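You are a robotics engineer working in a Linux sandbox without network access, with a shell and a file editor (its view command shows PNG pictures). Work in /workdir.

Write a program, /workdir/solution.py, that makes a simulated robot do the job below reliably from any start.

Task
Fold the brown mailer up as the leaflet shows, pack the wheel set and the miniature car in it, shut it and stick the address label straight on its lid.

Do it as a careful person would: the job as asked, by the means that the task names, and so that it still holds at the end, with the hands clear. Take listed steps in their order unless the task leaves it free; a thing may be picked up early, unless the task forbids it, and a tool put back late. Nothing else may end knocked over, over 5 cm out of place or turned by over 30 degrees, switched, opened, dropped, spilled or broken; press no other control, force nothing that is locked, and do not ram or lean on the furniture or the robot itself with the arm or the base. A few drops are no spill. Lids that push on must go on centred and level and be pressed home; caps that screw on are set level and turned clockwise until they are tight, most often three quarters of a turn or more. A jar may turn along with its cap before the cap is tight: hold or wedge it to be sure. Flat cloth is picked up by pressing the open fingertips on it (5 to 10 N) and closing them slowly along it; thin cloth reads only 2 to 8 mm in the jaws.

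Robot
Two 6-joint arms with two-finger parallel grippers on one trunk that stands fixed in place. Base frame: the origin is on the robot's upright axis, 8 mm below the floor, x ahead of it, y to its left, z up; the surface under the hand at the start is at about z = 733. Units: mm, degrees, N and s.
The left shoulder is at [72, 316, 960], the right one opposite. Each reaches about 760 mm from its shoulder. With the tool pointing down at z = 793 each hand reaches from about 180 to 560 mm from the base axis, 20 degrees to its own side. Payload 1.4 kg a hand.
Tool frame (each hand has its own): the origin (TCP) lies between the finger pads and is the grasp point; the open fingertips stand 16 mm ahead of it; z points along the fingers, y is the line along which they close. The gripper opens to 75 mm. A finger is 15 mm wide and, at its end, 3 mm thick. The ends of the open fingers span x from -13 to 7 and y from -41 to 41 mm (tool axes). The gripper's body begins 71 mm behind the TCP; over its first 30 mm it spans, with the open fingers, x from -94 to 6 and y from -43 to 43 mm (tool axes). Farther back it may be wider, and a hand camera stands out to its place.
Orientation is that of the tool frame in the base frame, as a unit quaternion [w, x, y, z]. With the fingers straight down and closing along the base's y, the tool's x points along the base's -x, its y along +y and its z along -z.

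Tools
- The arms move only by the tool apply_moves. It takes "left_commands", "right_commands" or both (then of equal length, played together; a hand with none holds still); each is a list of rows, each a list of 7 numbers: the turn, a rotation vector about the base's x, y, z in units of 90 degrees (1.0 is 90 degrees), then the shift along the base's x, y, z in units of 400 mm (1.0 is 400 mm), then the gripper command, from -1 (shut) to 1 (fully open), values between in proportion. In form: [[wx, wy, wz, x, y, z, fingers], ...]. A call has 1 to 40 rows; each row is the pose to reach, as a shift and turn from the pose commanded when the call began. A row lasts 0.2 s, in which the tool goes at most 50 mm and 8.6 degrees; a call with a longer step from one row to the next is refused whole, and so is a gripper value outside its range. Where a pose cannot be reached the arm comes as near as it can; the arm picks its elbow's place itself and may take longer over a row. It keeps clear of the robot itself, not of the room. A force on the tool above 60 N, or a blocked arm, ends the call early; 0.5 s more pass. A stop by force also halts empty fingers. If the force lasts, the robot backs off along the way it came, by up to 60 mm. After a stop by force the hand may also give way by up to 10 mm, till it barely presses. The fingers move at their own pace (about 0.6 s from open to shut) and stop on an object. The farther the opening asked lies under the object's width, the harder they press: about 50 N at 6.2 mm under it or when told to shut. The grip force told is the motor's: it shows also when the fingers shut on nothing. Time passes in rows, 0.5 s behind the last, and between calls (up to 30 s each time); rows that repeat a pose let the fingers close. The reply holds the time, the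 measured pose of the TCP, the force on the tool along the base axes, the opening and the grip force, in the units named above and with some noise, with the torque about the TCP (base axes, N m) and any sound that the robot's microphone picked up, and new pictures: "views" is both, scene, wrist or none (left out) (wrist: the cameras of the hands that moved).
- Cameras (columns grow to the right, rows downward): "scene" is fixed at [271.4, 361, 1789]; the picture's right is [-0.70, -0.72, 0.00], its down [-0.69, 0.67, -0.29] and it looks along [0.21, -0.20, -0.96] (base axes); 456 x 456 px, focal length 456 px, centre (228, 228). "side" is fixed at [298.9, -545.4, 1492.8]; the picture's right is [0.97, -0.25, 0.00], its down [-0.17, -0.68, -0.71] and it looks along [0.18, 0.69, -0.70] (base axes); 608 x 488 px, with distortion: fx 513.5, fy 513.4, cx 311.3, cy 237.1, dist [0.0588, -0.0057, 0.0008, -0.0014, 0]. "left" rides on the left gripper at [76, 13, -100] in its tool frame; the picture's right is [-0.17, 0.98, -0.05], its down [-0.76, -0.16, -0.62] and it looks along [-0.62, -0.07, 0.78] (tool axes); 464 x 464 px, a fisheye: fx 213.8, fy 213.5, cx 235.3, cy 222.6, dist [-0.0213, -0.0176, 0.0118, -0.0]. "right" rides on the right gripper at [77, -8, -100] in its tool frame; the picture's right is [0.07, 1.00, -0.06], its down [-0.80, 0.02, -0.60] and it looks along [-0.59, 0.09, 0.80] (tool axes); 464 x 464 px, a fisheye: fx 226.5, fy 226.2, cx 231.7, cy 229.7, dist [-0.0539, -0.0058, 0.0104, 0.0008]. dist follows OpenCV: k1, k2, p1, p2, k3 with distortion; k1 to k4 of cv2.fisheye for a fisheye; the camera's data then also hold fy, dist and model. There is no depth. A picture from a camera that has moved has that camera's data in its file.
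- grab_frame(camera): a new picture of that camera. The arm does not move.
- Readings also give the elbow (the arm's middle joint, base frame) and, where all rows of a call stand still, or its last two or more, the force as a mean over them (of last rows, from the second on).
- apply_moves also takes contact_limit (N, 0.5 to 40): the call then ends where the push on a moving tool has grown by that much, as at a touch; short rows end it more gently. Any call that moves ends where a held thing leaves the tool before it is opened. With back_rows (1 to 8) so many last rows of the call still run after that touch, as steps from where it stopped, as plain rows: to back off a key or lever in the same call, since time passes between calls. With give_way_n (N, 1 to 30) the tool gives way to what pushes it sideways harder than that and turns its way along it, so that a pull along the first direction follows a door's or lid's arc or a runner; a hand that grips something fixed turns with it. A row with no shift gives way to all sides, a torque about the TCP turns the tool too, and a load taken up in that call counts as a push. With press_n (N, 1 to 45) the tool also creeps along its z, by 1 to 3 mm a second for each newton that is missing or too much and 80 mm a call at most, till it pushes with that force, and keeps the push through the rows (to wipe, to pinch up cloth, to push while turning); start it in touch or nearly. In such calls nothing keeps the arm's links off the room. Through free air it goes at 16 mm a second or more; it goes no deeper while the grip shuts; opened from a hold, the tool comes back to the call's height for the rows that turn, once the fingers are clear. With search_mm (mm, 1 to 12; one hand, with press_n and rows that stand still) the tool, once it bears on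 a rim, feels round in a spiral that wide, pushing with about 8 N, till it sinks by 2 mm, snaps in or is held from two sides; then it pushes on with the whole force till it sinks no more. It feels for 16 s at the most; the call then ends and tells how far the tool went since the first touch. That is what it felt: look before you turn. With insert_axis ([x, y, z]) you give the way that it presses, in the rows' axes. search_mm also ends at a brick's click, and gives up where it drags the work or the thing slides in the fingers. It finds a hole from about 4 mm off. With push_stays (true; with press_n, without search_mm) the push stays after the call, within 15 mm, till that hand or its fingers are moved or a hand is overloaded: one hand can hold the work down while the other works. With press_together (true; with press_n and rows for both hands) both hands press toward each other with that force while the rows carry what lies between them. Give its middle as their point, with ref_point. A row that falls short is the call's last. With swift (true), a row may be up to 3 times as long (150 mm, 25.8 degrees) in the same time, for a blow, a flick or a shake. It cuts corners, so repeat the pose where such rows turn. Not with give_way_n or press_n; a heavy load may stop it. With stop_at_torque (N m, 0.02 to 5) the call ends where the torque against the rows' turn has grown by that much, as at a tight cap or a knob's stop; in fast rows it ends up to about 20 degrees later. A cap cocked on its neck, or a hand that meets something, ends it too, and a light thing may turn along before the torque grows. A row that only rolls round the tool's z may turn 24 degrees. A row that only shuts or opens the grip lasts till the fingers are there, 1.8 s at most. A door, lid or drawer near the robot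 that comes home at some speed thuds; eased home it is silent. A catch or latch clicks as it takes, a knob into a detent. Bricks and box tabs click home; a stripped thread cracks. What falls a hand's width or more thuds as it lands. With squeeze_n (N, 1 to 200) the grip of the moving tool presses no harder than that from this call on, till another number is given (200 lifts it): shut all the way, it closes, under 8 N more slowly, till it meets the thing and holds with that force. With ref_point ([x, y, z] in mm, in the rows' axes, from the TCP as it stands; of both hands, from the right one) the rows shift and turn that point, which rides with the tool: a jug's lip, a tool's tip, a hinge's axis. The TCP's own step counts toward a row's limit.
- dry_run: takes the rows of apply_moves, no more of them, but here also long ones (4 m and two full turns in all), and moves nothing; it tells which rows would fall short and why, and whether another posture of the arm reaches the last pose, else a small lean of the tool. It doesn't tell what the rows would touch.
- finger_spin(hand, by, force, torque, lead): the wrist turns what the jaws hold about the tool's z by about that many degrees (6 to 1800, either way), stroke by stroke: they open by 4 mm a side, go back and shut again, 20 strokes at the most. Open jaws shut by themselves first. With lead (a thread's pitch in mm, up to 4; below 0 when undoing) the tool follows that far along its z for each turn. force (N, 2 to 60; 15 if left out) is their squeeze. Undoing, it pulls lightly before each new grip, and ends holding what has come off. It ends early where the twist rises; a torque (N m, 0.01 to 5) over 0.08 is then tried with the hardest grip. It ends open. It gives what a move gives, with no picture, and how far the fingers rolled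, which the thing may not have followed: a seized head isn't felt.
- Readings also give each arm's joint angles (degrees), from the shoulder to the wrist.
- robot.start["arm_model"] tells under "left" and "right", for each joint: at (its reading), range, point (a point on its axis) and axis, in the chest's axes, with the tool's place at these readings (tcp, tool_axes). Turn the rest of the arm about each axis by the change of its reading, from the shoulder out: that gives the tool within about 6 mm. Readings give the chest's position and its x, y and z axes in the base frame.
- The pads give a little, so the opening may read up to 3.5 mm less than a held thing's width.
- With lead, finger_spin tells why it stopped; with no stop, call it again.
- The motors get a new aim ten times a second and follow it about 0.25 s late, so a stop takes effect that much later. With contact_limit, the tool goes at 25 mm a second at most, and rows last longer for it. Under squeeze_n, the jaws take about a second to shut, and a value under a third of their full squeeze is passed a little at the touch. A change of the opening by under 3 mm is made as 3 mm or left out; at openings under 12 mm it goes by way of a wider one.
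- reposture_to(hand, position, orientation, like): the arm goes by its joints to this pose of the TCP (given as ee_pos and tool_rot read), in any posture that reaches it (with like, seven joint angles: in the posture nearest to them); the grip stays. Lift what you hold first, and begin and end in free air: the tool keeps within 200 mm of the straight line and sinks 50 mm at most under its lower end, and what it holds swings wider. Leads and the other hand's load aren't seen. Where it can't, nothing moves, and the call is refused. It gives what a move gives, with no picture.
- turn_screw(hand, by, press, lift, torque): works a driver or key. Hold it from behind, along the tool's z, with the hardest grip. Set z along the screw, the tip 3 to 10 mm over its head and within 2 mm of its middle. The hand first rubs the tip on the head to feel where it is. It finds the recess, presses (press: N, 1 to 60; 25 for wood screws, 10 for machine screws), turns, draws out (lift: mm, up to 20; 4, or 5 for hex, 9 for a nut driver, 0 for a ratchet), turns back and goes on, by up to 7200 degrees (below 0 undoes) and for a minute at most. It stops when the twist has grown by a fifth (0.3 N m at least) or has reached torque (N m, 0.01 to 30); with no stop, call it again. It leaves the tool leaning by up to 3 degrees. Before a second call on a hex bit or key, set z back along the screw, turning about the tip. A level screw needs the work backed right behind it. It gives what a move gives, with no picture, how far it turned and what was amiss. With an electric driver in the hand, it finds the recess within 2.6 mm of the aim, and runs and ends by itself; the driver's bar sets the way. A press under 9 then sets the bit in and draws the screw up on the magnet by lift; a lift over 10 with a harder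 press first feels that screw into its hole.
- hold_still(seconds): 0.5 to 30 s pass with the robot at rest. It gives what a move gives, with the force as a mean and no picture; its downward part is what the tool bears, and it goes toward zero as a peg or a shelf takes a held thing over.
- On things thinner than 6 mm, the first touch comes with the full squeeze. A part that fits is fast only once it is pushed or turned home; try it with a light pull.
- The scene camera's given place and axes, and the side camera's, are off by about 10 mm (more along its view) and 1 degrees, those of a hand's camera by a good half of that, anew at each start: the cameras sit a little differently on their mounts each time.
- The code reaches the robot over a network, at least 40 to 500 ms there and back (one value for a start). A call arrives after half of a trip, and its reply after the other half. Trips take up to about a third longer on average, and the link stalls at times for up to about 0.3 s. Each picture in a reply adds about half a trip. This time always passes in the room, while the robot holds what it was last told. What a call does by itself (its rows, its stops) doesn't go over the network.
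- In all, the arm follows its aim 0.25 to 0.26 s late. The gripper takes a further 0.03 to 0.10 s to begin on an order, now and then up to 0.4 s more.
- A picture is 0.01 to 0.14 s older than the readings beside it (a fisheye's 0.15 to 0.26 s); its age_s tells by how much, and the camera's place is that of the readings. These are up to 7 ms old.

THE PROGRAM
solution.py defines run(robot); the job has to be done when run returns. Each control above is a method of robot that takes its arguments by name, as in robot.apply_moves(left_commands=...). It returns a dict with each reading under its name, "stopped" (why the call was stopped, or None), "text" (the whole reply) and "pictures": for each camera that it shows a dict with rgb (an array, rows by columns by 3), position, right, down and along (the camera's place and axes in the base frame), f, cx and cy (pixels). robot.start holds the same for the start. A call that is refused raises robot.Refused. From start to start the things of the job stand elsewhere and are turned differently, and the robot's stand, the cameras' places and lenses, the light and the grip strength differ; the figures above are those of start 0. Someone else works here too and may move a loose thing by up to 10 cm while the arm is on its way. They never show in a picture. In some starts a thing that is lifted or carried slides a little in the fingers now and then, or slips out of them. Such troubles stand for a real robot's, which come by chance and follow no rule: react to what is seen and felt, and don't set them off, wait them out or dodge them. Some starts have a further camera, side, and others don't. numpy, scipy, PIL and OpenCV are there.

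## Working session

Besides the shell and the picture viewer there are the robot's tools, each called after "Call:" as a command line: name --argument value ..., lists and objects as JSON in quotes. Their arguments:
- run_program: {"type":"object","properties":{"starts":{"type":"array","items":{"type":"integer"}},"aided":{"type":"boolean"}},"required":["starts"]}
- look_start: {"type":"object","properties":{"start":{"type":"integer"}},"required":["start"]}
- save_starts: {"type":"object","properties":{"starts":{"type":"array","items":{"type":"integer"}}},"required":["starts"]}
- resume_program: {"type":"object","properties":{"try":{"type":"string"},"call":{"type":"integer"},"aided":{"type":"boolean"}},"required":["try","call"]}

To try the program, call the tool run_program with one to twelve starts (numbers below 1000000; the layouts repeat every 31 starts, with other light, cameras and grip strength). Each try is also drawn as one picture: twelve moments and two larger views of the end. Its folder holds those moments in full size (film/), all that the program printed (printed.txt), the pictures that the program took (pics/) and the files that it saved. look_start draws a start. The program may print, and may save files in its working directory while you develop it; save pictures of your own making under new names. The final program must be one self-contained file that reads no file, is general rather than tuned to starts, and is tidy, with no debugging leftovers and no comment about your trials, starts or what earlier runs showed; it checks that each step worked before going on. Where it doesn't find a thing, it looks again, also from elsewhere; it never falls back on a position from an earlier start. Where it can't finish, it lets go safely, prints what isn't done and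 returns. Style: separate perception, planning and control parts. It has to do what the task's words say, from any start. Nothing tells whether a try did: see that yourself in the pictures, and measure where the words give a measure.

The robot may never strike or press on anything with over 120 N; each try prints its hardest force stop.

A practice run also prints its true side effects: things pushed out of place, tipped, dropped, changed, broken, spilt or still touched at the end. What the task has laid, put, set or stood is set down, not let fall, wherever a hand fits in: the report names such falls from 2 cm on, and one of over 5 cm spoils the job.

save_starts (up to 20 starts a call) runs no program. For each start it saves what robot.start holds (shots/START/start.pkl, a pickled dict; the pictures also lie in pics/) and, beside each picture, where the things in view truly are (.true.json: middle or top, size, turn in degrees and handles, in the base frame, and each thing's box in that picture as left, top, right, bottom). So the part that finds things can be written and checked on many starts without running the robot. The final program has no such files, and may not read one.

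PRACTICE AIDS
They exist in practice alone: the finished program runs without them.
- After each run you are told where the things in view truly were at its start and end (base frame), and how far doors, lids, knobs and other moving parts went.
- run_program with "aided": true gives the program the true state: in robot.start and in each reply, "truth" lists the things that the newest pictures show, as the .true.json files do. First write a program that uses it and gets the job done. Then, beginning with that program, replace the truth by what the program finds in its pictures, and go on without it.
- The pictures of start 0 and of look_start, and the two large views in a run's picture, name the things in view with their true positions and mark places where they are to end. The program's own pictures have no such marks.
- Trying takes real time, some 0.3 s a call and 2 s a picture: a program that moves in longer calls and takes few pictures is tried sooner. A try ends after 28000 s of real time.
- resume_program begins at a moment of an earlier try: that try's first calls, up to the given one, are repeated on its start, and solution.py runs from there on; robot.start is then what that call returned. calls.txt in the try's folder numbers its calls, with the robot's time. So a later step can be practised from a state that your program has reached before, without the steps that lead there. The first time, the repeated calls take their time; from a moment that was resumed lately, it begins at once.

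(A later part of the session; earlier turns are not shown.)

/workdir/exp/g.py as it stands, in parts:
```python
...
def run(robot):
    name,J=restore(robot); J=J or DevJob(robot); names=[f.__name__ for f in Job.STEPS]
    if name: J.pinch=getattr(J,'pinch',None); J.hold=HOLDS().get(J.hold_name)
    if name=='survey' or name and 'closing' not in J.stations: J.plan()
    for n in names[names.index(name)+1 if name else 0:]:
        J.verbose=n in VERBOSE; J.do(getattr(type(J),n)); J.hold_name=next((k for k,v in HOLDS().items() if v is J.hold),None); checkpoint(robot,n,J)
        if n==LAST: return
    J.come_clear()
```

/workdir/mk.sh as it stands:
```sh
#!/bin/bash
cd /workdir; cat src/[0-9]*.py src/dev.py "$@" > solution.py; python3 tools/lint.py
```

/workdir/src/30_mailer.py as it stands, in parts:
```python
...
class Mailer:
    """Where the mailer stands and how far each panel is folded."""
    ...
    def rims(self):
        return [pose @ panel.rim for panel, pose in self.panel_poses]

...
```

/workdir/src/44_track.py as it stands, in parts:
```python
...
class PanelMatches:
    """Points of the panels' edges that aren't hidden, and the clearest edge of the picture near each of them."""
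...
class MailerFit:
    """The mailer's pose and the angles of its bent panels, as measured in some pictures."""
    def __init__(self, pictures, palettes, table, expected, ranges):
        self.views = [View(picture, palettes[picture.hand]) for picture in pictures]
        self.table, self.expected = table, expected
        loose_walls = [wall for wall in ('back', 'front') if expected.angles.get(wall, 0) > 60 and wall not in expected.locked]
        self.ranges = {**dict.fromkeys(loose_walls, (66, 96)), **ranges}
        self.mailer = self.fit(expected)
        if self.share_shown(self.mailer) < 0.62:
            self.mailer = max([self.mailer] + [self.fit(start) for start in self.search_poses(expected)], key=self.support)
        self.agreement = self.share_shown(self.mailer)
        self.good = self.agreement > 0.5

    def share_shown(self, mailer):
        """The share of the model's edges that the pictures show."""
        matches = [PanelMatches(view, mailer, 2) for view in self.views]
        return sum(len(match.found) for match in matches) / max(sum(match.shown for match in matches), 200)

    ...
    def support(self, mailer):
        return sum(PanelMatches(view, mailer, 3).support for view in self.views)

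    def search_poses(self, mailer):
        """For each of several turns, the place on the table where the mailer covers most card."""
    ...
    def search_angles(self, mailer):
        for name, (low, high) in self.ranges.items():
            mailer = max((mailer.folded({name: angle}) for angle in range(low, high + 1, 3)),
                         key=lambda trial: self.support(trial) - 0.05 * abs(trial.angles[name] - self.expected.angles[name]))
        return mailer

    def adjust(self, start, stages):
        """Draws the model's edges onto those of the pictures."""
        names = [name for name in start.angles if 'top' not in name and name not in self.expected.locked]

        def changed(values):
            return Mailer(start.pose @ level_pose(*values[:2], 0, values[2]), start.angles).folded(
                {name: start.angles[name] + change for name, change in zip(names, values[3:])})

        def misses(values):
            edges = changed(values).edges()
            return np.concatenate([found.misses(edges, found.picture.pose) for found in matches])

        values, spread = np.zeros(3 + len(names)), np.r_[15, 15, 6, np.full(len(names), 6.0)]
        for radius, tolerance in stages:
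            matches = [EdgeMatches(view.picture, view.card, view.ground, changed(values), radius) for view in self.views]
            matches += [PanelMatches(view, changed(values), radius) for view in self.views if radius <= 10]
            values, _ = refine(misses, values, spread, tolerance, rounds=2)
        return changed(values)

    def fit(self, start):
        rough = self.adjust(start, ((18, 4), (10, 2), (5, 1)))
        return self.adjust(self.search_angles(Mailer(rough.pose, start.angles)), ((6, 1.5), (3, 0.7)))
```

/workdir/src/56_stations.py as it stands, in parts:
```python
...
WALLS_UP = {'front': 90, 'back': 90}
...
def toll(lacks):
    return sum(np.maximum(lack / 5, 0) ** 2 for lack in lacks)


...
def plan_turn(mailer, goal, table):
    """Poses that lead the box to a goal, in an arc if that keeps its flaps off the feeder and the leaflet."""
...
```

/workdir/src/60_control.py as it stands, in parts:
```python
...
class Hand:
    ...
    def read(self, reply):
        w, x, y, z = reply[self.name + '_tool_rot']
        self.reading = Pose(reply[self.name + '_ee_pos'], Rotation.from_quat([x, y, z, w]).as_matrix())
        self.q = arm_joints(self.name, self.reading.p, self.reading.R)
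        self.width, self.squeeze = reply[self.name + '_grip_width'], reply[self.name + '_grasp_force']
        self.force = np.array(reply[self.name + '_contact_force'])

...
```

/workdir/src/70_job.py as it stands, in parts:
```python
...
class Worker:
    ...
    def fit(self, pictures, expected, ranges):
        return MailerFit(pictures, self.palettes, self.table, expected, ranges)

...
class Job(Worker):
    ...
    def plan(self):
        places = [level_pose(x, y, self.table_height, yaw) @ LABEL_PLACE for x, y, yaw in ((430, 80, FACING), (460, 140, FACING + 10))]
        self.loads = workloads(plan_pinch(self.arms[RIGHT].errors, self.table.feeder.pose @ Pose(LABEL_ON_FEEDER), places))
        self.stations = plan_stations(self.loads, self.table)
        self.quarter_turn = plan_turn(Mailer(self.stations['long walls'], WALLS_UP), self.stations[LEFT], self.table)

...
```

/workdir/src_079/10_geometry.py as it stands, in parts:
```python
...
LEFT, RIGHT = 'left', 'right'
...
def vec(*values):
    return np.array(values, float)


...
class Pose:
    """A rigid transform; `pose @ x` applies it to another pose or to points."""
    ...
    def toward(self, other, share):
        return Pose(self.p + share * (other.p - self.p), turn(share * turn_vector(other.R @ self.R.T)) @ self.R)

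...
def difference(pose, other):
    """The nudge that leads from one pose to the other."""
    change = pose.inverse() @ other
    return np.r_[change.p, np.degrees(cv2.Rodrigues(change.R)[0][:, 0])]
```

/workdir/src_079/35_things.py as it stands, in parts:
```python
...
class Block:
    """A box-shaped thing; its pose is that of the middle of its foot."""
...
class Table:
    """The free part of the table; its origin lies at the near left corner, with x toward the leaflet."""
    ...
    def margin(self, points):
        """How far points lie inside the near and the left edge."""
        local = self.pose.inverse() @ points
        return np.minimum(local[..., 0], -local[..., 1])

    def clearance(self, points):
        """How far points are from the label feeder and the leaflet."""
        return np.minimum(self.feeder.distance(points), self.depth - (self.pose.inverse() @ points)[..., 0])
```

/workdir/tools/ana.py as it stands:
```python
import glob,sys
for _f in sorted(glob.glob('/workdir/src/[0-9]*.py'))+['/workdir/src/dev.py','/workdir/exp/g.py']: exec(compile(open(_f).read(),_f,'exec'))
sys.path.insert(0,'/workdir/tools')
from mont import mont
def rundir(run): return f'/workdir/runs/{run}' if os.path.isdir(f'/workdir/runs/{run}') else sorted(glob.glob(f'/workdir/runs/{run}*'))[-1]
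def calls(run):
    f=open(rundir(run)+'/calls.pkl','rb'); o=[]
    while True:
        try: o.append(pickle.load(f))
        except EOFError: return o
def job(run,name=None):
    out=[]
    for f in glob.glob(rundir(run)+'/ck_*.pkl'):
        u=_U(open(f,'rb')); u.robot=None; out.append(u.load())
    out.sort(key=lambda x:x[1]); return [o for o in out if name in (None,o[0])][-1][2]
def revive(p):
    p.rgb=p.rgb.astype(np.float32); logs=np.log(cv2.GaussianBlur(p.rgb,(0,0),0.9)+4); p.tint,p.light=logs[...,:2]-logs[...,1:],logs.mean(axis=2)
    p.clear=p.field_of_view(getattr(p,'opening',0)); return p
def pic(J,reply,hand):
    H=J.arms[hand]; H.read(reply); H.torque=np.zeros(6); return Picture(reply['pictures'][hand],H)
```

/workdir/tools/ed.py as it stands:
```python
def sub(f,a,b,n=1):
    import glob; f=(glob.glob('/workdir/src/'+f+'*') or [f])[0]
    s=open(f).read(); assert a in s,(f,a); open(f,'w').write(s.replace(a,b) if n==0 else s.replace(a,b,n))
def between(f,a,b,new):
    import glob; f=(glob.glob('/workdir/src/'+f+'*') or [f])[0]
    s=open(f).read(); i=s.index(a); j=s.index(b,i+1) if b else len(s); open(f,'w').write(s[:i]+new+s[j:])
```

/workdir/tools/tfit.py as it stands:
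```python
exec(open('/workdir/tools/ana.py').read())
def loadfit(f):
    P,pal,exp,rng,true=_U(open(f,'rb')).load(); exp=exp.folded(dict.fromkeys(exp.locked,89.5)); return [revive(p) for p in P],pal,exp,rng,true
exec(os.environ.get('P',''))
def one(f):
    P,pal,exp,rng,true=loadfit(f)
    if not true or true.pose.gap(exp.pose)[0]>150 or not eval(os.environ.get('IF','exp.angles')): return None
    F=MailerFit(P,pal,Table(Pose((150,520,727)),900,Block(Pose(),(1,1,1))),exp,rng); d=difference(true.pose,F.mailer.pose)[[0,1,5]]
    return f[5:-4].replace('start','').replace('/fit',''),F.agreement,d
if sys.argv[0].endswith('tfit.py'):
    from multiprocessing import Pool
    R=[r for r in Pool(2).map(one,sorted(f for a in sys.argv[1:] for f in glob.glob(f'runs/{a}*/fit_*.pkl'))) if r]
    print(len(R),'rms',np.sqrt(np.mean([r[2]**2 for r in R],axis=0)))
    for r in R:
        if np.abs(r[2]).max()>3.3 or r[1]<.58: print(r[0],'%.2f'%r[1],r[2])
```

```bash
cd /workdir && cat > /tmp/t1.py <<'EOF'
exec(open('/workdir/tools/ana.py').read())
for r in ('089_start77','089_start63','089_start73','089_start74','089_start76','089_start72'):
    J=job(r,'survey'); J.plan(); t=J.table
    out=np.vstack(Mailer(Pose(),WALLS_UP).rims())
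    print(r,'from',J.stations['long walls'].p[:2],round(J.stations['long walls'].yaw),'to',J.stations[LEFT].p[:2],round(J.stations[LEFT].yaw),'feeder',t.feeder.pose.p[:2].round())
    print('  clr',[int(t.clearance(p@out).min()) for p in [J.stations['long walls']]+J.quarter_turn])
    print('  xy',[tuple(p.p[:2].round().astype(int).tolist()) for p in J.quarter_turn])
    print('  margin',[int(t.margin(p.p)) for p in J.quarter_turn])
EOF
python3 /tmp/t1.py; cat src/35_things.py
```

```text
089_start77 from [410. 100.] 10 to [410.  20.] -90 feeder [ 553. -205.]
  clr [158, 161, 167, 177, 190, 190, 171, 146, 116, 86, 51, 9, 25]
  xy [(400, 130), (390, 157), (382, 179), (375, 195), (371, 202), (370, 200), (371, 189), (375, 168), (382, 139), (390, 103), (400, 63), (410, 20)]
  margin [96, 93, 90, 87, 85, 83, 82, 81, 81, 81, 81, 81]
089_start63 from [390. 120.] 10 to [390. -20.] -90 feeder [ 563. -124.]
  clr [24, 22, 25, 32, 44, 61, 80, 50, 27, -3, 14, 42, 54]
  xy [(385, 145), (380, 167), (376, 184), (373, 195), (371, 197), (370, 190), (371, 174), (373, 148), (376, 114), (380, 73), (385, 28), (390, -20)]
  margin [235, 235, 236, 235, 234, 231, 228, 224, 219, 213, 206, 200]
089_start73 from [420.  40.] 10 to [430.   0.] -90 feeder [ 447. -525.]
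  clr [42, 39, 41, 37, 38, 42, 51, 64, 81, 102, 126, 153, 182]
  xy [(421, 37), (422, 33), (422, 30), (423, 27), (424, 23), (425, 20), (426, 17), (427, 13), (428, 10), (428, 7), (429, 3), (430, 0)]
  margin [185, 187, 188, 189, 190, 191, 192, 194, 195, 196, 197, 198]
089_start74 from [420.  40.] 10 to [420.   0.] -90 feeder [ 447. -441.]
  clr [34, 31, 31, 34, 36, 36, 40, 45, 54, 66, 81, 99, 120]
  xy [(415, 37), (410, 33), (406, 30), (403, 27), (401, 23), (400, 20), (401, 17), (403, 13), (406, 10), (410, 7), (415, 3), (420, 0)]
  margin [229, 226, 223, 221, 220, 221, 223, 226, 230, 235, 240, 246]
089_start76 from [410.  60.] 10 to [410.   0.] -90 feeder [ 545. -261.]
  clr [86, 87, 94, 103, 115, 94, 73, 64, 59, 44, 35, 29, 26]
  xy [(405, 65), (400, 70), (396, 73), (393, 75), (391, 74), (390, 70), (391, 64), (393, 55), (396, 43), (400, 30), (405, 15), (410, 0)]
  margin [165, 161, 158, 155, 153, 151, 151, 151, 152, 153, 155, 158]
089_start72 from [420.  40.] 10 to [440.   0.] -90 feeder [ 571. -374.]
  clr [82, 78, 78, 73, 73, 76, 83, 95, 102, 99, 95, 90, 95]
  xy [(422, 37), (423, 33), (425, 30), (427, 27), (428, 23), (430, 20), (432, 17), (433, 13), (435, 10), (437, 7), (438, 3), (440, 0)]
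  margin [167, 169, 171, 173, 175, 177, 179, 181, 183, 185, 188, 190]


# =====================================================================================================
# Models: the other things on the table
# =====================================================================================================

WHEEL_SET, CAR = 'wheel set', 'miniature car'
FEEDER_SIZE, LABEL_SIZE, LABEL_ON_FEEDER = vec(120, 118, 75), vec(54, 80), vec(0, -43, 75)
GOODS_HEIGHT, USUAL_TABLE_HEIGHT = 19.0, 727.0


class Block:
    """A box-shaped thing; its pose is that of the middle of its foot."""

    def __init__(self, pose, size):
        self.pose, self.size = pose, np.array(size, float)

    def distance(self, points):
        return box_distance(self.pose.inverse() @ points, self.size * (0.5, 0.5, 1))

    def footprint(self):
        return level_grid(self.pose, *self.size[:2] / 2, self.size[1] / 4).reshape(-1, 3)


class Table:
    """The free part of the table; its origin lies at the near left corner, with x toward the leaflet."""

    def __init__(self, pose, depth, feeder):
        self.pose, self.depth, self.feeder = pose, depth, feeder

    def margin(self, points):
        """How far points lie inside the near and the left edge."""
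        local = self.pose.inverse() @ points
        return np.minimum(local[..., 0], -local[..., 1])

    def clearance(self, points):
        """How far points are from the label feeder and the leaflet."""
        return np.minimum(self.feeder.distance(points), self.depth - (self.pose.inverse() @ points)[..., 0])
```

```bash
cd /workdir && cat > /tmp/e.py <<'EOF'
exec(open('/workdir/tools/ed.py').read())
between('56_','def plan_turn','def plan_parking','''def plan_turn(mailer, goal, table):
    """Poses that lead the box to a goal, by a detour if that keeps its flaps off the feeder and the leaflet."""
    outline = np.vstack(Mailer(Pose(), mailer.angles).rims())

    def route(bulge, turned):
        via = Pose(mailer.pose.toward(goal, 0.5).p + bulge, mailer.pose.toward(goal, turned).R)
        return [start.toward(end, share) for start, end in ((mailer.pose, via), (via, goal)) for share in np.arange(1, 9) / 8]

    def cost(bulge, turned):
        lacks = [(30 - table.clearance(pose @ outline).min(), 70 - table.margin(pose.p), 370 - pose.p[0]) for pose in route(bulge, turned)]
        return toll(np.ravel(lacks)) + np.linalg.norm(bulge) / 20 + 4 * abs(turned - 0.5)

    detours = [(vec(x, y, 0), turned) for x in range(-60, 41, 20) for y in range(-90, 151, 30) for turned in (0.25, 0.5, 0.75, 1)]
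    return route(*min(detours, key=lambda detour: cost(*detour)))


''')
EOF
python3 /tmp/e.py; time python3 /tmp/t1.py
```

```text
089_start77 from [410. 100.] 10 to [410.  20.] -90 feeder [ 553. -205.]
  clr [158, 161, 130, 91, 62, 43, 39, 37, 53, 47, 42, 39, 36, 34, 31, 28, 25]
  xy [(408, 99), (405, 98), (402, 96), (400, 95), (398, 94), (395, 92), (392, 91), (390, 90), (392, 81), (395, 72), (398, 64), (400, 55), (402, 46), (405, 38), (408, 29), (410, 20)]
  margin [97, 94, 91, 89, 86, 83, 80, 78, 78, 79, 79, 80, 80, 81, 81, 81]
089_start63 from [390. 120.] 10 to [390. -20.] -90 feeder [ 563. -124.]
  clr [24, 25, 35, 55, 34, 25, 35, 42, 82, 77, 74, 69, 64, 61, 59, 56, 54]
  xy [(388, 126), (385, 132), (382, 139), (380, 145), (378, 151), (375, 158), (372, 164), (370, 170), (372, 146), (375, 122), (378, 99), (380, 75), (382, 51), (385, 28), (388, 4), (390, -20)]
  margin [233, 232, 231, 230, 229, 228, 227, 226, 223, 220, 216, 213, 210, 207, 203, 200]
089_start73 from [420.  40.] 10 to [430.   0.] -90 feeder [ 447. -525.]
  clr [42, 39, 40, 39, 37, 37, 39, 44, 51, 60, 72, 86, 102, 120, 139, 160, 182]
  xy [(421, 38), (421, 35), (422, 32), (422, 30), (423, 28), (424, 25), (424, 22), (425, 20), (426, 18), (426, 15), (427, 12), (428, 10), (428, 8), (429, 5), (429, 2), (430, 0)]
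  margin [185, 186, 187, 188, 189, 189, 190, 191, 192, 193, 194, 195, 196, 197, 197, 198]
089_start74 from [420.  40.] 10 to [420.   0.] -90 feeder [ 447. -441.]
  clr [34, 30, 28, 28, 30, 33, 32, 35, 40, 41, 46, 53, 62, 74, 87, 103, 120]
  xy [(418, 38), (415, 35), (412, 32), (410, 30), (408, 28), (405, 25), (402, 22), (400, 20), (402, 18), (405, 15), (408, 12), (410, 10), (412, 8), (415, 5), (418, 2), (420, 0)]
  margin [232, 230, 229, 227, 226, 224, 222, 221, 224, 227, 230, 234, 237, 240, 243, 246]
089_start76 from [410.  60.] 10 to [410.   0.] -90 feeder [ 545. -261.]
  clr [86, 85, 93, 86, 44, 36, 31, 35, 49, 46, 43, 41, 38, 35, 32, 29, 26]
  xy [(410, 56), (410, 52), (410, 49), (410, 45), (410, 41), (410, 38), (410, 34), (410, 30), (410, 26), (410, 22), (410, 19), (410, 15), (410, 11), (410, 8), (410, 4), (410, 0)]
  margin [168, 168, 167, 166, 165, 165, 164, 163, 163, 162, 161, 160, 160, 159, 158, 158]
089_start72 from [420.  40.] 10 to [440.   0.] -90 feeder [ 571. -374.]
  clr [82, 78, 77, 77, 73, 73, 74, 77, 83, 92, 102, 100, 99, 97, 91, 90, 95]
  xy [(421, 38), (422, 35), (424, 32), (425, 30), (426, 28), (428, 25), (429, 22), (430, 20), (431, 18), (432, 15), (434, 12), (435, 10), (436, 8), (438, 5), (439, 2), (440, 0)]
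  margin [166, 168, 169, 171, 173, 174, 176, 177, 179, 180, 182, 183, 185, 186, 188, 190]
real	0m43.806s
user	0m43.928s
sys	0m0.068s
```

```bash
cd /workdir && cat > /tmp/t2.py <<'EOF'
exec(open('/workdir/tools/tfit.py').read())
for n in ('221','222'):
    P,pal,exp,rng,true=loadfit(f'runs/089_start74/fit_{n}.pkl')
    F=MailerFit(P,pal,Table(Pose((150,520,727)),900,Block(Pose(),(1,1,1))),exp,rng)
    print('exp',difference(true.pose,exp.pose)[[0,1,5]],'fit',difference(true.pose,F.mailer.pose)[[0,1,5]],F.agreement,F.support(F.mailer))
    t=Mailer(true.pose,exp.angles); print('true',F.share_shown(t),F.support(t))
    g=F.fit(t); print(' from true',difference(true.pose,g.pose)[[0,1,5]],F.share_shown(g),F.support(g))
    g=F.adjust(t,((6,1.5),(3,.7))); print(' fine from true',difference(true.pose,g.pose)[[0,1,5]],F.share_shown(g),F.support(g))
    g=F.adjust(exp,((6,1.5),(3,.7))); print(' fine from exp',difference(true.pose,g.pose)[[0,1,5]],F.share_shown(g),F.support(g))
    print({k:round(v) for k,v in exp.angles.items()},{k:round(v) for k,v in true.angles.items()})
EOF
python3 /tmp/t2.py; sed -n 1,75p src/42_fit.py
```

```text
exp [-5.4 -4.3  0.5] fit [-0.6 13.5 -4.3] 0.5274725274725275 -23.716566031784964
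true 0.7247524752475247 248.48860361195602
 from true [ 0.1 13.9 -4. ] 0.5210084033613446 -36.556512589484555
 fine from true [-0.2  0.1  0.2] 0.7457067371202114 278.88445622384677
 fine from exp [-1.1 -0.5  0.3] 0.7098684210526316 221.13395409385132
{'flap': -8, 'front': 90, 'back': 90, 'lid': -1, 'left back ear': 90, 'right back ear': -21, 'left front ear': 90, 'right front ear': -19, 'left inner': 90, 'left outer': 90, 'left top': 90} {'left front ear': 90, 'left outer': 90, 'front': 91, 'right front ear': -21, 'left top': 93, 'right back ear': -20, 'left inner': 86, 'left back ear': 90, 'back': 88, 'lid': -1, 'flap': -16}
exp [-1.1 -9.3  3. ] fit [-1.  12.2 -3.8] 0.48231511254019294 -75.71114594482196
true 0.7423948220064724 242.95486078276627
 from true [-1.  18.2 -5.3] 0.4942675159235669 -101.7445101416728
 fine from true [-0.2 -0.   0.2] 0.7493506493506493 255.86911358081463
 fine from exp [-0.6 -1.9  0.9] 0.6864516129032258 181.71956834425924
{'flap': -8, 'front': 90, 'back': 90, 'lid': -1, 'left back ear': 90, 'right back ear': -21, 'left front ear': 90, 'right front ear': -19, 'left inner': 90, 'left outer': 90, 'left top': 90} {'left front ear': 90, 'left outer': 90, 'front': 91, 'right front ear': -21, 'left top': 93, 'right back ear': -20, 'left inner': 86, 'left back ear': 90, 'back': 88, 'lid': -1, 'flap': -16}


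# =====================================================================================================
# Perception: the mailer's outline, and the arms' calibration on it
# =====================================================================================================

def best_match(image, template_at, yaws):
    """Score, row and column of the template's middle, and yaw at which a turned template fits an image best."""
    found = []
    for yaw in yaws:
        template = template_at(yaw).astype(np.float32)
        margin = len(template) // 2
        scores = cv2.matchTemplate(np.pad(image.astype(np.float32), margin), template, cv2.TM_CCORR)
        found.append((scores.max(), np.unravel_index(scores.argmax(), scores.shape), yaw))
    return max(found)


def search_blank(picture, table_height):
    """A rough pose of the flat blank: where its shape best covers what is browner than the table."""
    step, reach = 5.0, 64
    grid = level_grid(level_pose(450, 0, table_height, 0), 450, 700, step)
    warmth, light, clear = (picture.at(image, grid) for image in (picture.tint.sum(axis=2), picture.light, picture.clear))
    bright = light > np.percentile(light[clear > 0.5], 65)
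    excess = warmth - np.median(warmth[bright])
    brown = ramp(excess, 0.12, 0.3) * ramp(excess, 1.4, 1.0)
    evidence = (brown - (1 - brown) * ramp(light - np.median(light[bright]), -0.7, -0.4)) * clear

    def template_at(yaw):
        inside = np.zeros((2 * reach + 1,) * 2, np.uint8)
        for rim in Mailer(level_pose(0, 0, 0, yaw)).rims():
            cv2.fillPoly(inside, [np.round(rim[:, 1::-1] / step + reach).astype(np.int32)], 1)
        return 2.0 * inside - cv2.dilate(inside, cv2.getStructuringElement(cv2.MORPH_ELLIPSE, (13, 13)))

    _, cell, yaw = best_match(evidence, template_at, range(-180, 180, 4))
    return Mailer(level_pose(*grid[cell], yaw))


class EdgeMatches:
    """Points of the mailer's silhouette, and where a picture shows the card to end near each of them."""

    def __init__(self, picture, card, ground, mailer, radius):
        points, tangents, faces = mailer.edges()
        pixels = picture.project(points)
        along = unit(picture.project(points + tangents) - pixels)
        normals = np.c_[along[:, 1], -along[:, 0]]
        outward = picture.project(points + np.cross(tangents, faces)) - pixels
        normals *= np.sign(np.sum(outward * normals, axis=1))[:, None]
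        face = np.sign(np.sum((picture.project(points + faces) - pixels) * normals, axis=1))
        pixels = picture.project(points + face[:, None] * faces)

        def across(image, offsets):
            return sample(image, pixels[:, None] + normals[:, None] * offsets[..., None])

        free = across(picture.silhouette(mailer.rims()), np.arange(2.0, 8.0)).max(axis=1) < 0.5
        offsets = np.arange(-radius - 4, radius + 4.1, 0.5)
        before, behind = (cv2.blur(across(image, offsets), (7, 1)) for image in (card, ground))
        contrast = before[:, 3:-13] + behind[:, 13:-3]
        best = np.argmax(contrast - 0.15 * np.abs(offsets[8:-8]) / radius, axis=1)
        offset = offsets[8:-8][best]
        for _ in range(2):
            window = np.arange(-3.0, 3.1, 0.5)
            rise = np.maximum(np.diff(across(picture.rgb[..., 1], offset[:, None] + window), axis=1), 0) ** 2
            offset = offset + rise @ (window[1:] - 0.25) / (rise.sum(axis=1) + 1e-6)
        self.shown = free & (across(card + ground, vec(-4, -2, 2, 4)).mean(axis=1) > 0.7)
        self.found = free & (contrast[np.arange(len(best)), best] > 1.5)
        self.face, self.normals = face[self.found, None], normals[self.found]
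        self.pixels = (pixels + offset[:, None] * normals)[self.found]
        self.picture = picture

    def misses(self, edges, camera):
        points, _, faces = edges
        pixels = self.picture.project(points[self.found] + self.face * faces[self.found], camera)
        return np.sum((pixels - self.pixels) * self.normals, axis=1)
```

```bash
cd /workdir && cat > /tmp/e.py <<'EOF'
exec(open('/workdir/tools/ed.py').read())
sub('44_','''        self.mailer = self.fit(expected)
        if self.share_shown(self.mailer) < 0.62:
            self.mailer = max([self.mailer] + [self.fit(start) for start in self.search_poses(expected)], key=self.support)
''','''        self.mailer = self.fit(expected)
        if self.share_shown(self.mailer) < 0.68:
            self.mailer = max(self.mailer, self.fit(expected, by_colour=False), key=self.support)
        if self.share_shown(self.mailer) < 0.62:
            self.mailer = max([self.mailer] + [self.fit(start) for start in self.search_poses(expected)], key=self.support)
''')
sub('44_','''    def adjust(self, start, stages):
        """Draws the model's edges onto those of the pictures."""''','''    def adjust(self, start, stages, by_colour):
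        """Draws the model's edges onto those of the pictures. The card's colour leads from farther off, but glare may hide it."""''')
sub('44_','''changed(values), radius) for view in self.views]
            matches += [PanelMatches(view, changed(values), radius) for view in self.views if radius <= 10]''','''changed(values), radius) for view in self.views if by_colour]
            matches += [PanelMatches(view, changed(values), min(radius, 10)) for view in self.views if radius <= 10 or not by_colour]''')
sub('44_','''    def fit(self, start):
        rough = self.adjust(start, ((18, 4), (10, 2), (5, 1)))
        return self.adjust(self.search_angles(Mailer(rough.pose, start.angles)), ((6, 1.5), (3, 0.7)))''','''    def fit(self, start, by_colour=True):
        rough = self.adjust(start, ((18, 4), (10, 2), (5, 1)), by_colour)
        return self.adjust(self.search_angles(Mailer(rough.pose, start.angles)), ((6, 1.5), (3, 0.7)), by_colour)''')
sub('exp/g.py',"'closing' not in J.stations","not getattr(J,'quarter_turn',None)")
EOF
python3 /tmp/e.py; time python3 tools/tfit.py 089; ./mk.sh exp/g.py
```

```text
121 rms [1.  1.1 0.3]
real	0m54.775s
user	1m24.221s
sys	0m0.783s
```

Call:
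run_program --starts '[63,73,77,79,81,82]' --aided true

```text
start 63: the program ran to its end; ended at 1208 s after 441 calls; force stops 0; side effects: none; picture: runs/090_start63/film.png
truly, at the start (base frame, mm): brown mailer middle [363.0, 183.0, 727.0], turned 138.0 degrees; wheel set middle [241.0, 414.0, 734.0], turned 87.0 degrees; brown mailer inside top [360.0, 180.0, 729.0], turned 138.0 degrees; miniature car middle [379.0, 397.0, 735.0], turned -36.0 degrees; address label middle [514.0, -137.0, 801.0], turned -84.0 degrees; brown mailer lid middle [249.0, 59.0, 727.0], turned to -0.0 degrees (shut 90.0, open 0.0); brown mailer right front ear middle [339.0, 318.0, 727.0], turned to -0.0 degrees (shut 90.0, open 0.0); brown mailer tuck flap middle [195.0, 0.0, 727.0], turned to -0.0 degrees (shut 90.0, open 0.0); brown mailer left lid wing middle [323.0, -9.0, 727.0], turned to 0.0 degrees (shut 90.0, open 0.0); brown mailer right wall top middle [248.0, 288.0, 727.0], turned to 0.0 degrees (shut 90.0, open 0.0); brown mailer right inner wall middle [223.0, 311.0, 727.0], turned to 0.0 degrees (shut 90.0, open 0.0); brown mailer right outer wall middle [274.0, 264.0, 727.0], turned to -0.0 degrees (shut 90.0, open 0.0); brown mailer back wall middle [305.0, 121.0, 727.0], turned to -0.0 degrees (shut 90.0, open 0.0); brown mailer left back ear middle [386.0, 48.0, 727.0], turned to 0.0 degrees (shut 90.0, open 0.0); brown mailer right lid wing middle [175.0, 127.0, 727.0], turned to 0.0 degrees (shut 90.0, open 0.0); brown mailer front wall middle [420.0, 246.0, 727.0], turned to 0.0 degrees (shut 90.0, open 0.0)
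truly, at the end (base frame, mm): brown mailer middle [399.0, 116.0, 727.0], turned -90.0 degrees; wheel set middle [393.0, 91.0, 737.0], turned -3.0 degrees; brown mailer inside top [403.0, 116.0, 729.0], turned -90.0 degrees; miniature car middle [394.0, 151.0, 738.0], turned -2.0 degrees; address label middle [490.0, -129.0, 726.0], turned -97.0 degrees; label feeder middle [582.0, -131.0, 763.0], turned -97.0 degrees; peach jelly jar middle [584.0, -458.0, 758.0], turned -79.0 degrees; brown mailer right wall top middle [399.0, 31.0, 790.0], turned to 89.7 degrees (shut 90.0, open 0.0); brown mailer right back ear middle [428.0, 31.0, 757.0], turned to 90.0 degrees (shut 90.0, open 0.0); brown mailer right outer wall middle [399.0, 27.0, 759.0], turned to 89.6 degrees (shut 90.0, open 0.0); brown mailer right inner wall middle [399.0, 35.0, 759.0], turned to 89.6 degrees (shut 90.0, open 0.0); brown mailer right lid wing middle [400.0, 40.0, 765.0], turned to 92.4 degrees (shut 90.0, open 0.0); grape jelly jar middle [478.0, -542.0, 758.0], turned -100.0 degrees; brown mailer right front ear middle [368.0, 31.0, 757.0], turned to 90.0 degrees (shut 90.0, open 0.0); brown mailer left wall top middle [399.0, 201.0, 790.0], turned to 86.9 degrees (shut 90.0, open 0.0); jelly jar lid middle [570.0, -547.0, 732.0], turned -80.0 degrees
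truly, parts that move: brown mailer lid turns from 90 (shut) to 0 (open) degrees: -0 at the start, -23.9 to 91.4 on the way, 91.3 at the end; brown mailer right front ear turns from 90 (shut) to 0 (open) degrees: -0 at the start, -23.3 to 172 on the way, 90 at the end; brown mailer tuck flap turns from 90 (shut) to 0 (open) degrees: -0 at the start, -56.8 to 116.7 on the way, 88.2 at the end; brown mailer left lid wing turns from 90 (shut) to 0 (open) degrees: 0 at the start, -5.9 to 161.4 on the way, 94 at the end; brown mailer right wall top turns from 90 (shut) to 0 (open) degrees: 0 at the start, 0 to 98.1 on the way, 89.7 at the end; brown mailer right inner wall turns from 90 (shut) to 0 (open) degrees: 0 at the start, -0.4 to 110.2 on the way, 89.6 at the end; brown mailer right outer wall turns from 90 (shut) to 0 (open) degrees: -0 at the start, -0.1 to 90.6 on the way, 89.6 at the end; brown mailer back wall turns from 90 (shut) to 0 (open) degrees: -0 at the start, -0 to 156 on the way, 91.1 at the end

start 73: the program ran to its end; ended at 1290 s after 454 calls; force stops 0; side effects: none; picture: runs/090_start73/film.png
truly, at the start (base frame, mm): brown mailer middle [360.0, -154.0, 720.0], turned -109.0 degrees; wheel set middle [396.0, 145.0, 728.0], turned 57.0 degrees; brown mailer inside top [363.0, -155.0, 721.0], turned -109.0 degrees; miniature car middle [509.0, 190.0, 729.0], turned -18.0 degrees; address label middle [409.0, -500.0, 794.0], turned -131.0 degrees; brown mailer left front ear middle [316.0, -24.0, 720.0], turned to -0.0 degrees (shut 90.0, open 0.0); brown mailer right outer wall middle [321.0, -267.0, 720.0], turned to -0.0 degrees (shut 90.0, open 0.0); brown mailer right wall top middle [310.0, -300.0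, 720.0], turned to 0.0 degrees (shut 90.0, open 0.0); brown mailer right front ear middle [245.0, -229.0, 720.0], turned to -0.0 degrees (shut 90.0, open 0.0); brown mailer left wall top middle [410.0, -7.0, 720.0], turned to 0.0 degrees (shut 90.0, open 0.0); brown mailer right inner wall middle [298.0, -332.0, 720.0], turned to 0.0 degrees (shut 90.0, open 0.0); brown mailer left outer wall middle [399.0, -40.0, 720.0], turned to -0.0 degrees (shut 90.0, open 0.0); brown mailer left inner wall middle [421.0, 25.0, 720.0], turned to 0.0 degrees (shut 90.0, open 0.0); brown mailer front wall middle [280.0, -126.0, 720.0], turned to 0.0 degrees (shut 90.0, open 0.0); brown mailer right back ear middle [404.0, -283.0, 720.0], turned to 0.0 degrees (shut 90.0, open 0.0); brown mailer back wall middle [440.0, -181.0, 720.0], turned to -0.0 degrees (shut 90.0, open 0.0)
truly, at the end (base frame, mm): brown mailer middle [402.0, 95.0, 720.0], turned -90.0 degrees; wheel set middle [399.0, 73.0, 731.0], turned 180.0 degrees; brown mailer inside top [406.0, 95.0, 721.0], turned -90.0 degrees; miniature car middle [400.0, 131.0, 732.0], turned 1.0 degrees; address label middle [403.0, 95.0, 782.0], turned -90.0 degrees; label feeder middle [442.0, -528.0, 756.0], turned -131.0 degrees; lemon jelly jar middle [218.0, -753.0, 750.0], turned -90.0 degrees; crate cover middle [191.0, 800.0, 797.0], its own corners [[-117.0, 550.0, 799.0], [375.0, 461.0, 797.0], [499.0, 1048.0, 797.0], [7.0, 1137.0, 798.0]], 100% lying open; grape jelly jar middle [303.0, -754.0, 750.0], turned -148.0 degrees; peach jelly jar middle [418.0, -745.0, 750.0], turned -52.0 degrees; brown mailer left wall top middle [402.0, 181.0, 783.0], turned to 89.1 degrees (shut 90.0, open 0.0); cherry jelly jar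 middle [177.0, -842.0, 750.0], turned -104.0 degrees; brown mailer left front ear middle [371.0, 180.0, 750.0], turned to 89.5 degrees (shut 90.0, open 0.0); brown mailer left outer wall middle [402.0, 184.0, 752.0], turned to 89.6 degrees (shut 90.0, open 0.0); jelly jar lid middle [366.0, -812.0, 724.0], turned -101.0 degrees; mint jelly jar middle [265.0, -859.0, 750.0], turned -53.0 degrees
truly, parts that move: brown mailer left front ear turns from 90 (shut) to 0 (open) degrees: -0 at the start, -69.3 to 172 on the way, 89.5 at the end; brown mailer right outer wall turns from 90 (shut) to 0 (open) degrees: -0 at the start, -0.1 to 90.6 on the way, 89.6 at the end; brown mailer right wall top turns from 90 (shut) to 0 (open) degrees: 0 at the start, 0 to 91.2 on the way, 90.1 at the end; brown mailer right front ear turns from 90 (shut) to 0 (open) degrees: -0 at the start, -69.3 to 172 on the way, 90 at the end; brown mailer left wall top turns from 90 (shut) to 0 (open) degrees: 0 at the start, 0 to 90.8 on the way, 89.1 at the end; brown mailer right inner wall turns from 90 (shut) to 0 (open) degrees: 0 at the start, -0.3 to 135.7 on the way, 89.2 at the end; brown mailer left outer wall turns from 90 (shut) to 0 (open) degrees: -0 at the start, -0.1 to 90.8 on the way, 89.6 at the end; brown mailer left inner wall turns from 90 (shut) to 0 (open) degrees: 0 at the start, 0 to 110.7 on the way, 90.3 at the end

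start 77: the program ran to its end; ended at 1242 s after 498 calls; force stops 0; side effects: none; picture: runs/090_start77/film.png
truly, at the start (base frame, mm): brown mailer middle [425.0, 127.0, 728.0], turned -52.0 degrees; wheel set middle [589.0, 448.0, 735.0], turned -33.0 degrees; brown mailer inside top [428.0, 130.0, 730.0], turned -52.0 degrees; miniature car middle [353.0, 408.0, 737.0], turned 24.0 degrees; address label middle [516.0, -210.0, 802.0], turned -79.0 degrees; brown mailer front wall middle [358.0, 75.0, 728.0], turned to 0.0 degrees (shut 90.0, open 0.0); brown mailer right front ear middle [426.0, -10.0, 728.0], turned to -0.0 degrees (shut 90.0, open 0.0); brown mailer left front ear middle [292.0, 160.0, 728.0], turned to -0.0 degrees (shut 90.0, open 0.0); brown mailer left inner wall middle [307.0, 275.0, 728.0], turned to 0.0 degrees (shut 90.0, open 0.0); brown mailer left wall top middle [329.0, 249.0, 728.0], turned to 0.0 degrees (shut 90.0, open 0.0); brown mailer left outer wall middle [350.0, 221.0, 728.0], turned to -0.0 degrees (shut 90.0, open 0.0); brown mailer left back ear middle [423.0, 264.0, 728.0], turned to 0.0 degrees (shut 90.0, open 0.0); brown mailer right outer wall middle [499.0, 33.0, 728.0], turned to -0.0 degrees (shut 90.0, open 0.0); brown mailer right wall top middle [521.0, 6.0, 728.0], turned to 0.0 degrees (shut 90.0, open 0.0); brown mailer right inner wall middle [542.0, -21.0, 728.0], turned to 0.0 degrees (shut 90.0, open 0.0); brown mailer left lid wing middle [495.0, 310.0, 728.0], turned to 0.0 degrees (shut 90.0, open 0.0)
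truly, at the end (base frame, mm): brown mailer middle [402.0, 104.0, 728.0], turned -88.0 degrees; wheel set middle [401.0, 82.0, 738.0], turned 2.0 degrees; brown mailer inside top [406.0, 104.0, 730.0], turned -88.0 degrees; miniature car middle [400.0, 140.0, 740.0], turned 2.0 degrees; address label middle [404.0, 106.0, 795.0], turned -88.0 degrees; brown mailer left wall top middle [399.0, 189.0, 791.0], turned to 89.0 degrees (shut 90.0, open 0.0); brown mailer left front ear middle [368.0, 187.0, 758.0], turned to 89.7 degrees (shut 90.0, open 0.0); cherry jelly jar middle [577.0, -549.0, 759.0], turned -80.0 degrees; brown mailer left outer wall middle [398.0, 192.0, 760.0], turned to 89.6 degrees (shut 90.0, open 0.0); brown mailer left lid wing middle [398.0, 180.0, 770.0], turned to 90.3 degrees (shut 90.0, open 0.0); brown mailer left inner wall middle [399.0, 185.0, 760.0], turned to 90.3 degrees (shut 90.0, open 0.0); brown mailer left back ear middle [428.0, 190.0, 758.0], turned to 89.6 degrees (shut 90.0, open 0.0); lemon jelly jar middle [617.0, -503.0, 759.0], turned -63.0 degrees
truly, parts that move: brown mailer front wall turns from 90 (shut) to 0 (open) degrees: 0 at the start, 0 to 146.3 on the way, 89.3 at the end; brown mailer right front ear turns from 90 (shut) to 0 (open) degrees: -0 at the start, -27.3 to 159.4 on the way, 89.7 at the end; brown mailer left front ear turns from 90 (shut) to 0 (open) degrees: -0 at the start, -27.3 to 171.9 on the way, 89.7 at the end; brown mailer left inner wall turns from 90 (shut) to 0 (open) degrees: 0 at the start, -0.3 to 134.6 on the way, 90.3 at the end; brown mailer left wall top turns from 90 (shut) to 0 (open) degrees: 0 at the start, 0 to 91.7 on the way, 89 at the end; brown mailer left outer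 wall turns from 90 (shut) to 0 (open) degrees: -0 at the start, -0.1 to 90.8 on the way, 89.6 at the end; brown mailer left back ear turns from 90 (shut) to 0 (open) degrees: 0 at the start, -53.6 to 171.2 on the way, 89.6 at the end; brown mailer right outer wall turns from 90 (shut) to 0 (open) degrees: -0 at the start, -0 to 90.5 on the way, 89.6 at the end

start 79: the program ran to its end; ended at 1205 s after 470 calls; force stops 0; side effects: none; picture: runs/090_start79/film.png
truly, at the start (base frame, mm): brown mailer middle [489.0, -57.0, 732.0], turned 47.0 degrees; wheel set middle [468.0, 274.0, 739.0], turned -106.0 degrees; brown mailer inside top [486.0, -54.0, 734.0], turned 47.0 degrees; miniature car middle [522.0, 161.0, 742.0], turned 103.0 degrees; address label middle [579.0, -485.0, 806.0], turned -102.0 degrees; brown mailer tuck flap middle [307.0, 112.0, 732.0], turned to -0.0 degrees (shut 90.0, open 0.0); brown mailer left wall top middle [383.0, -170.0, 732.0], turned to 0.0 degrees (shut 90.0, open 0.0); brown mailer left inner wall middle [360.0, -195.0, 732.0], turned to 0.0 degrees (shut 90.0, open 0.0); brown mailer left outer wall middle [407.0, -144.0, 732.0], turned to -0.0 degrees (shut 90.0, open 0.0); brown mailer lid middle [365.0, 58.0, 732.0], turned to -0.0 degrees (shut 90.0, open 0.0); brown mailer left back ear middle [353.0, -79.0, 732.0], turned to 0.0 degrees (shut 90.0, open 0.0); brown mailer left lid wing middle [297.0, -15.0, 732.0], turned to 0.0 degrees (shut 90.0, open 0.0); brown mailer left front ear middle [476.0, -193.0, 732.0], turned to -0.0 degrees (shut 90.0, open 0.0); brown mailer right lid wing middle [433.0, 132.0, 732.0], turned to 0.0 degrees (shut 90.0, open 0.0); brown mailer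 back wall middle [426.0, 1.0, 732.0], turned to -0.0 degrees (shut 90.0, open 0.0); brown mailer right back ear middle [501.0, 80.0, 732.0], turned to 0.0 degrees (shut 90.0, open 0.0)
truly, at the end (base frame, mm): brown mailer middle [418.0, 96.0, 732.0], turned -90.0 degrees; wheel set middle [417.0, 74.0, 742.0], turned 0.0 degrees; brown mailer inside top [422.0, 96.0, 734.0], turned -90.0 degrees; miniature car middle [413.0, 131.0, 745.0], turned 179.0 degrees; address label middle [418.0, 96.0, 795.0], turned -90.0 degrees; crate cover middle [222.0, 782.0, 810.0], its own corners [[-60.0, 502.0, 811.0], [438.0, 463.0, 810.0], [503.0, 1059.0, 810.0], [5.0, 1098.0, 810.0]], 100% lying open; lemon jelly jar middle [377.0, -769.0, 763.0], turned -64.0 degrees; brown mailer left wall top middle [418.0, 181.0, 796.0], turned to 88.1 degrees (shut 90.0, open 0.0); brown mailer left front ear middle [387.0, 181.0, 763.0], turned to 89.5 degrees (shut 90.0, open 0.0); grape jelly jar middle [467.0, -777.0, 763.0], turned -115.0 degrees; brown mailer left outer wall middle [418.0, 185.0, 764.0], turned to 89.6 degrees (shut 90.0, open 0.0); brown mailer left inner wall middle [418.0, 178.0, 765.0], turned to 91.2 degrees (shut 90.0, open 0.0); brown mailer left lid wing middle [419.0, 172.0, 770.0], turned to 94.0 degrees (shut 90.0, open 0.0); cherry jelly jar middle [369.0, -853.0, 763.0], turned -98.0 degrees; label feeder middle [621.0, -493.0, 768.0], turned -102.0 degrees
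truly, parts that move: brown mailer tuck flap turns from 90 (shut) to 0 (open) degrees: -0 at the start, -57.4 to 124.9 on the way, 88.2 at the end; brown mailer left wall top turns from 90 (shut) to 0 (open) degrees: 0 at the start, 0 to 90.8 on the way, 88.1 at the end; brown mailer left inner wall turns from 90 (shut) to 0 (open) degrees: 0 at the start, -0.3 to 131 on the way, 91.2 at the end; brown mailer left outer wall turns from 90 (shut) to 0 (open) degrees: -0 at the start, -1.6 to 90.7 on the way, 89.6 at the end; brown mailer lid turns from 90 (shut) to 0 (open) degrees: -0 at the start, -24.9 to 91.4 on the way, 91.4 at the end; brown mailer left back ear turns from 90 (shut) to 0 (open) degrees: 0 at the start, -53.8 to 167.8 on the way, 89.5 at the end; brown mailer left lid wing turns from 90 (shut) to 0 (open) degrees: 0 at the start, -6.8 to 161.3 on the way, 94 at the end; brown mailer left front ear turns from 90 (shut) to 0 (open) degrees: -0 at the start, -70.3 to 172 on the way, 89.5 at the end

start 81: the program ran to its end; ended at 1203 s after 476 calls; force stops 0; side effects: none; picture: runs/090_start81/film.png
truly, at the start (base frame, mm): brown mailer middle [366.0, -92.0, 732.0], turned -75.0 degrees; wheel set middle [377.0, 192.0, 740.0], turned -88.0 degrees; brown mailer inside top [370.0, -90.0, 734.0], turned -75.0 degrees; miniature car middle [277.0, 224.0, 740.0], turned 96.0 degrees; address label middle [364.0, -383.0, 806.0], turned -122.0 degrees; brown mailer left inner wall middle [317.0, 91.0, 732.0], turned to 0.0 degrees (shut 90.0, open 0.0); brown mailer left wall top middle [326.0, 58.0, 732.0], turned to 0.0 degrees (shut 90.0, open 0.0); brown mailer right front ear middle [314.0, -218.0, 732.0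], turned to -0.0 degrees (shut 90.0, open 0.0); brown mailer right outer wall middle [398.0, -207.0, 732.0], turned to -0.0 degrees (shut 90.0, open 0.0); brown mailer left outer wall middle [335.0, 24.0, 732.0], turned to -0.0 degrees (shut 90.0, open 0.0); brown mailer right wall top middle [407.0, -241.0, 732.0], turned to 0.0 degrees (shut 90.0, open 0.0); brown mailer right inner wall middle [416.0, -274.0, 732.0], turned to 0.0 degrees (shut 90.0, open 0.0); brown mailer left back ear middle [418.0, 35.0, 732.0], turned to 0.0 degrees (shut 90.0, open 0.0); brown mailer left front ear middle [257.0, -9.0, 732.0], turned to -0.0 degrees (shut 90.0, open 0.0); brown mailer front wall middle [285.0, -114.0, 732.0], turned to 0.0 degrees (shut 90.0, open 0.0); brown mailer right back ear middle [476.0, -174.0, 732.0], turned to 0.0 degrees (shut 90.0, open 0.0)
truly, at the end (base frame, mm): brown mailer middle [398.0, 86.0, 732.0], turned -91.0 degrees; wheel set middle [394.0, 66.0, 743.0], turned -2.0 degrees; brown mailer inside top [402.0, 86.0, 734.0], turned -91.0 degrees; miniature car middle [391.0, 123.0, 743.0], turned 179.0 degrees; address label middle [399.0, 88.0, 795.0], turned -91.0 degrees; lemon jelly jar middle [244.0, -680.0, 763.0], turned -117.0 degrees; label feeder middle [400.0, -405.0, 768.0], turned -122.0 degrees; grape jelly jar middle [377.0, -651.0, 763.0], turned -81.0 degrees; cherry jelly jar middle [302.0, -799.0, 763.0], turned -94.0 degrees; jelly jar lid middle [466.0, -708.0, 737.0], turned -123.0 degrees; mint jelly jar middle [392.0, -800.0, 763.0], turned -43.0 degrees; brown mailer left wall top middle [400.0, 171.0, 795.0], turned to 89.5 degrees (shut 90.0, open 0.0); peach jelly jar middle [539.0, -626.0, 763.0], turned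 -72.0 degrees; brown mailer left front ear middle [370.0, 172.0, 762.0], turned to 89.6 degrees (shut 90.0, open 0.0); brown mailer left outer wall middle [400.0, 175.0, 764.0], turned to 89.6 degrees (shut 90.0, open 0.0); crate cover middle [16.0, 817.0, 809.0], its own corners [[-241.0, 515.0, 811.0], [259.0, 518.0, 809.0], [274.0, 1118.0, 809.0], [-226.0, 1115.0, 810.0]], 100% lying open
truly, parts that move: brown mailer left inner wall turns from 90 (shut) to 0 (open) degrees: 0 at the start, -0.4 to 110.1 on the way, 89.9 at the end; brown mailer left wall top turns from 90 (shut) to 0 (open) degrees: 0 at the start, 0 to 91.7 on the way, 89.5 at the end; brown mailer right front ear turns from 90 (shut) to 0 (open) degrees: -0 at the start, -68.4 to 165.4 on the way, 90 at the end; brown mailer right outer wall turns from 90 (shut) to 0 (open) degrees: -0 at the start, -0.1 to 90.6 on the way, 89.6 at the end; brown mailer left outer wall turns from 90 (shut) to 0 (open) degrees: -0 at the start, -0.1 to 90.6 on the way, 89.6 at the end; brown mailer right wall top turns from 90 (shut) to 0 (open) degrees: 0 at the start, 0 to 90.9 on the way, 89.9 at the end; brown mailer right inner wall turns from 90 (shut) to 0 (open) degrees: 0 at the start, 0 to 134.3 on the way, 89.5 at the end; brown mailer left back ear turns from 90 (shut) to 0 (open) degrees: 0 at the start, -55.3 to 168.5 on the way, 89.5 at the end

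start 82: the program ran to its end; ended at 1110 s after 422 calls; force stops 0; side effects: swap box on the floor; picture: runs/090_start82/film.png
truly, at the start (base frame, mm): brown mailer middle [491.0, -28.0, 736.0], turned -40.0 degrees; wheel set middle [522.0, 263.0, 743.0], turned 92.0 degrees; brown mailer inside top [493.0, -25.0, 737.0], turned -40.0 degrees; miniature car middle [461.0, 190.0, 745.0], turned -33.0 degrees; address label middle [478.0, -405.0, 809.0], turned -135.0 degrees; brown mailer front wall middle [436.0, -93.0, 736.0], turned to 0.0 degrees (shut 90.0, open 0.0); brown mailer left front ear middle [354.0, -22.0, 736.0], turned to -0.0 degrees (shut 90.0, open 0.0); brown mailer right front ear middle [519.0, -162.0, 736.0], turned to -0.0 degrees (shut 90.0, open 0.0); brown mailer left outer wall middle [399.0, 49.0, 736.0], turned to -0.0 degrees (shut 90.0, open 0.0); brown mailer right outer wall middle [582.0, -106.0, 736.0], turned to -0.0 degrees (shut 90.0, open 0.0); brown mailer left wall top middle [373.0, 72.0, 736.0], turned to 0.0 degrees (shut 90.0, open 0.0); brown mailer right wall top middle [609.0, -129.0, 736.0], turned to 0.0 degrees (shut 90.0, open 0.0); brown mailer left inner wall middle [347.0, 94.0, 736.0], turned to 0.0 degrees (shut 90.0, open 0.0); brown mailer back wall middle [546.0, 37.0, 736.0], turned to -0.0 degrees (shut 90.0, open 0.0); brown mailer right inner wall middle [635.0, -151.0, 736.0], turned to 0.0 degrees (shut 90.0, open 0.0); label feeder middle [508.0, -436.0, 772.0], turned -135.0 degrees
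truly, at the end (base frame, mm): brown mailer middle [419.0, 47.0, 11.0], turned -43.0 degrees; wheel set middle [469.0, 22.0, 21.0], turned 46.0 degrees; miniature car middle [425.0, 70.0, 23.0], turned 121.0 degrees; address label middle [478.0, -405.0, 809.0], turned -135.0 degrees; leaflet middle [841.0, -147.0, 867.0], turned -104.0 degrees; crate cover middle [190.0, 772.0, 813.0], its own corners [[-96.0, 497.0, 815.0], [401.0, 450.0, 813.0], [476.0, 1045.0, 813.0], [-22.0, 1092.0, 813.0]], 100% lying open
truly, parts that move: brown mailer front wall turns from 90 (shut) to 0 (open) degrees: 0 at the start, 0 to 147.5 on the way, 89.3 at the end; brown mailer left front ear turns from 90 (shut) to 0 (open) degrees: -0 at the start, -29.6 to 172 on the way, 89.6 at the end; brown mailer right front ear turns from 90 (shut) to 0 (open) degrees: -0 at the start, -29.6 to 171.9 on the way, 89.8 at the end; brown mailer left outer wall turns from 90 (shut) to 0 (open) degrees: -0 at the start, -0.3 to 90.7 on the way, 89.6 at the end; brown mailer right outer wall turns from 90 (shut) to 0 (open) degrees: -0 at the start, -0 to 90.7 on the way, 89.6 at the end; brown mailer left wall top turns from 90 (shut) to 0 (open) degrees: 0 at the start, 0 to 91.6 on the way, 89.6 at the end; brown mailer right wall top turns from 90 (shut) to 0 (open) degrees: 0 at the start, -4.9 to 98.2 on the way, 90.2 at the end; brown mailer left inner wall turns from 90 (shut) to 0 (open) degrees: 0 at the start, -0.4 to 110.9 on the way, 89.8 at the end
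```

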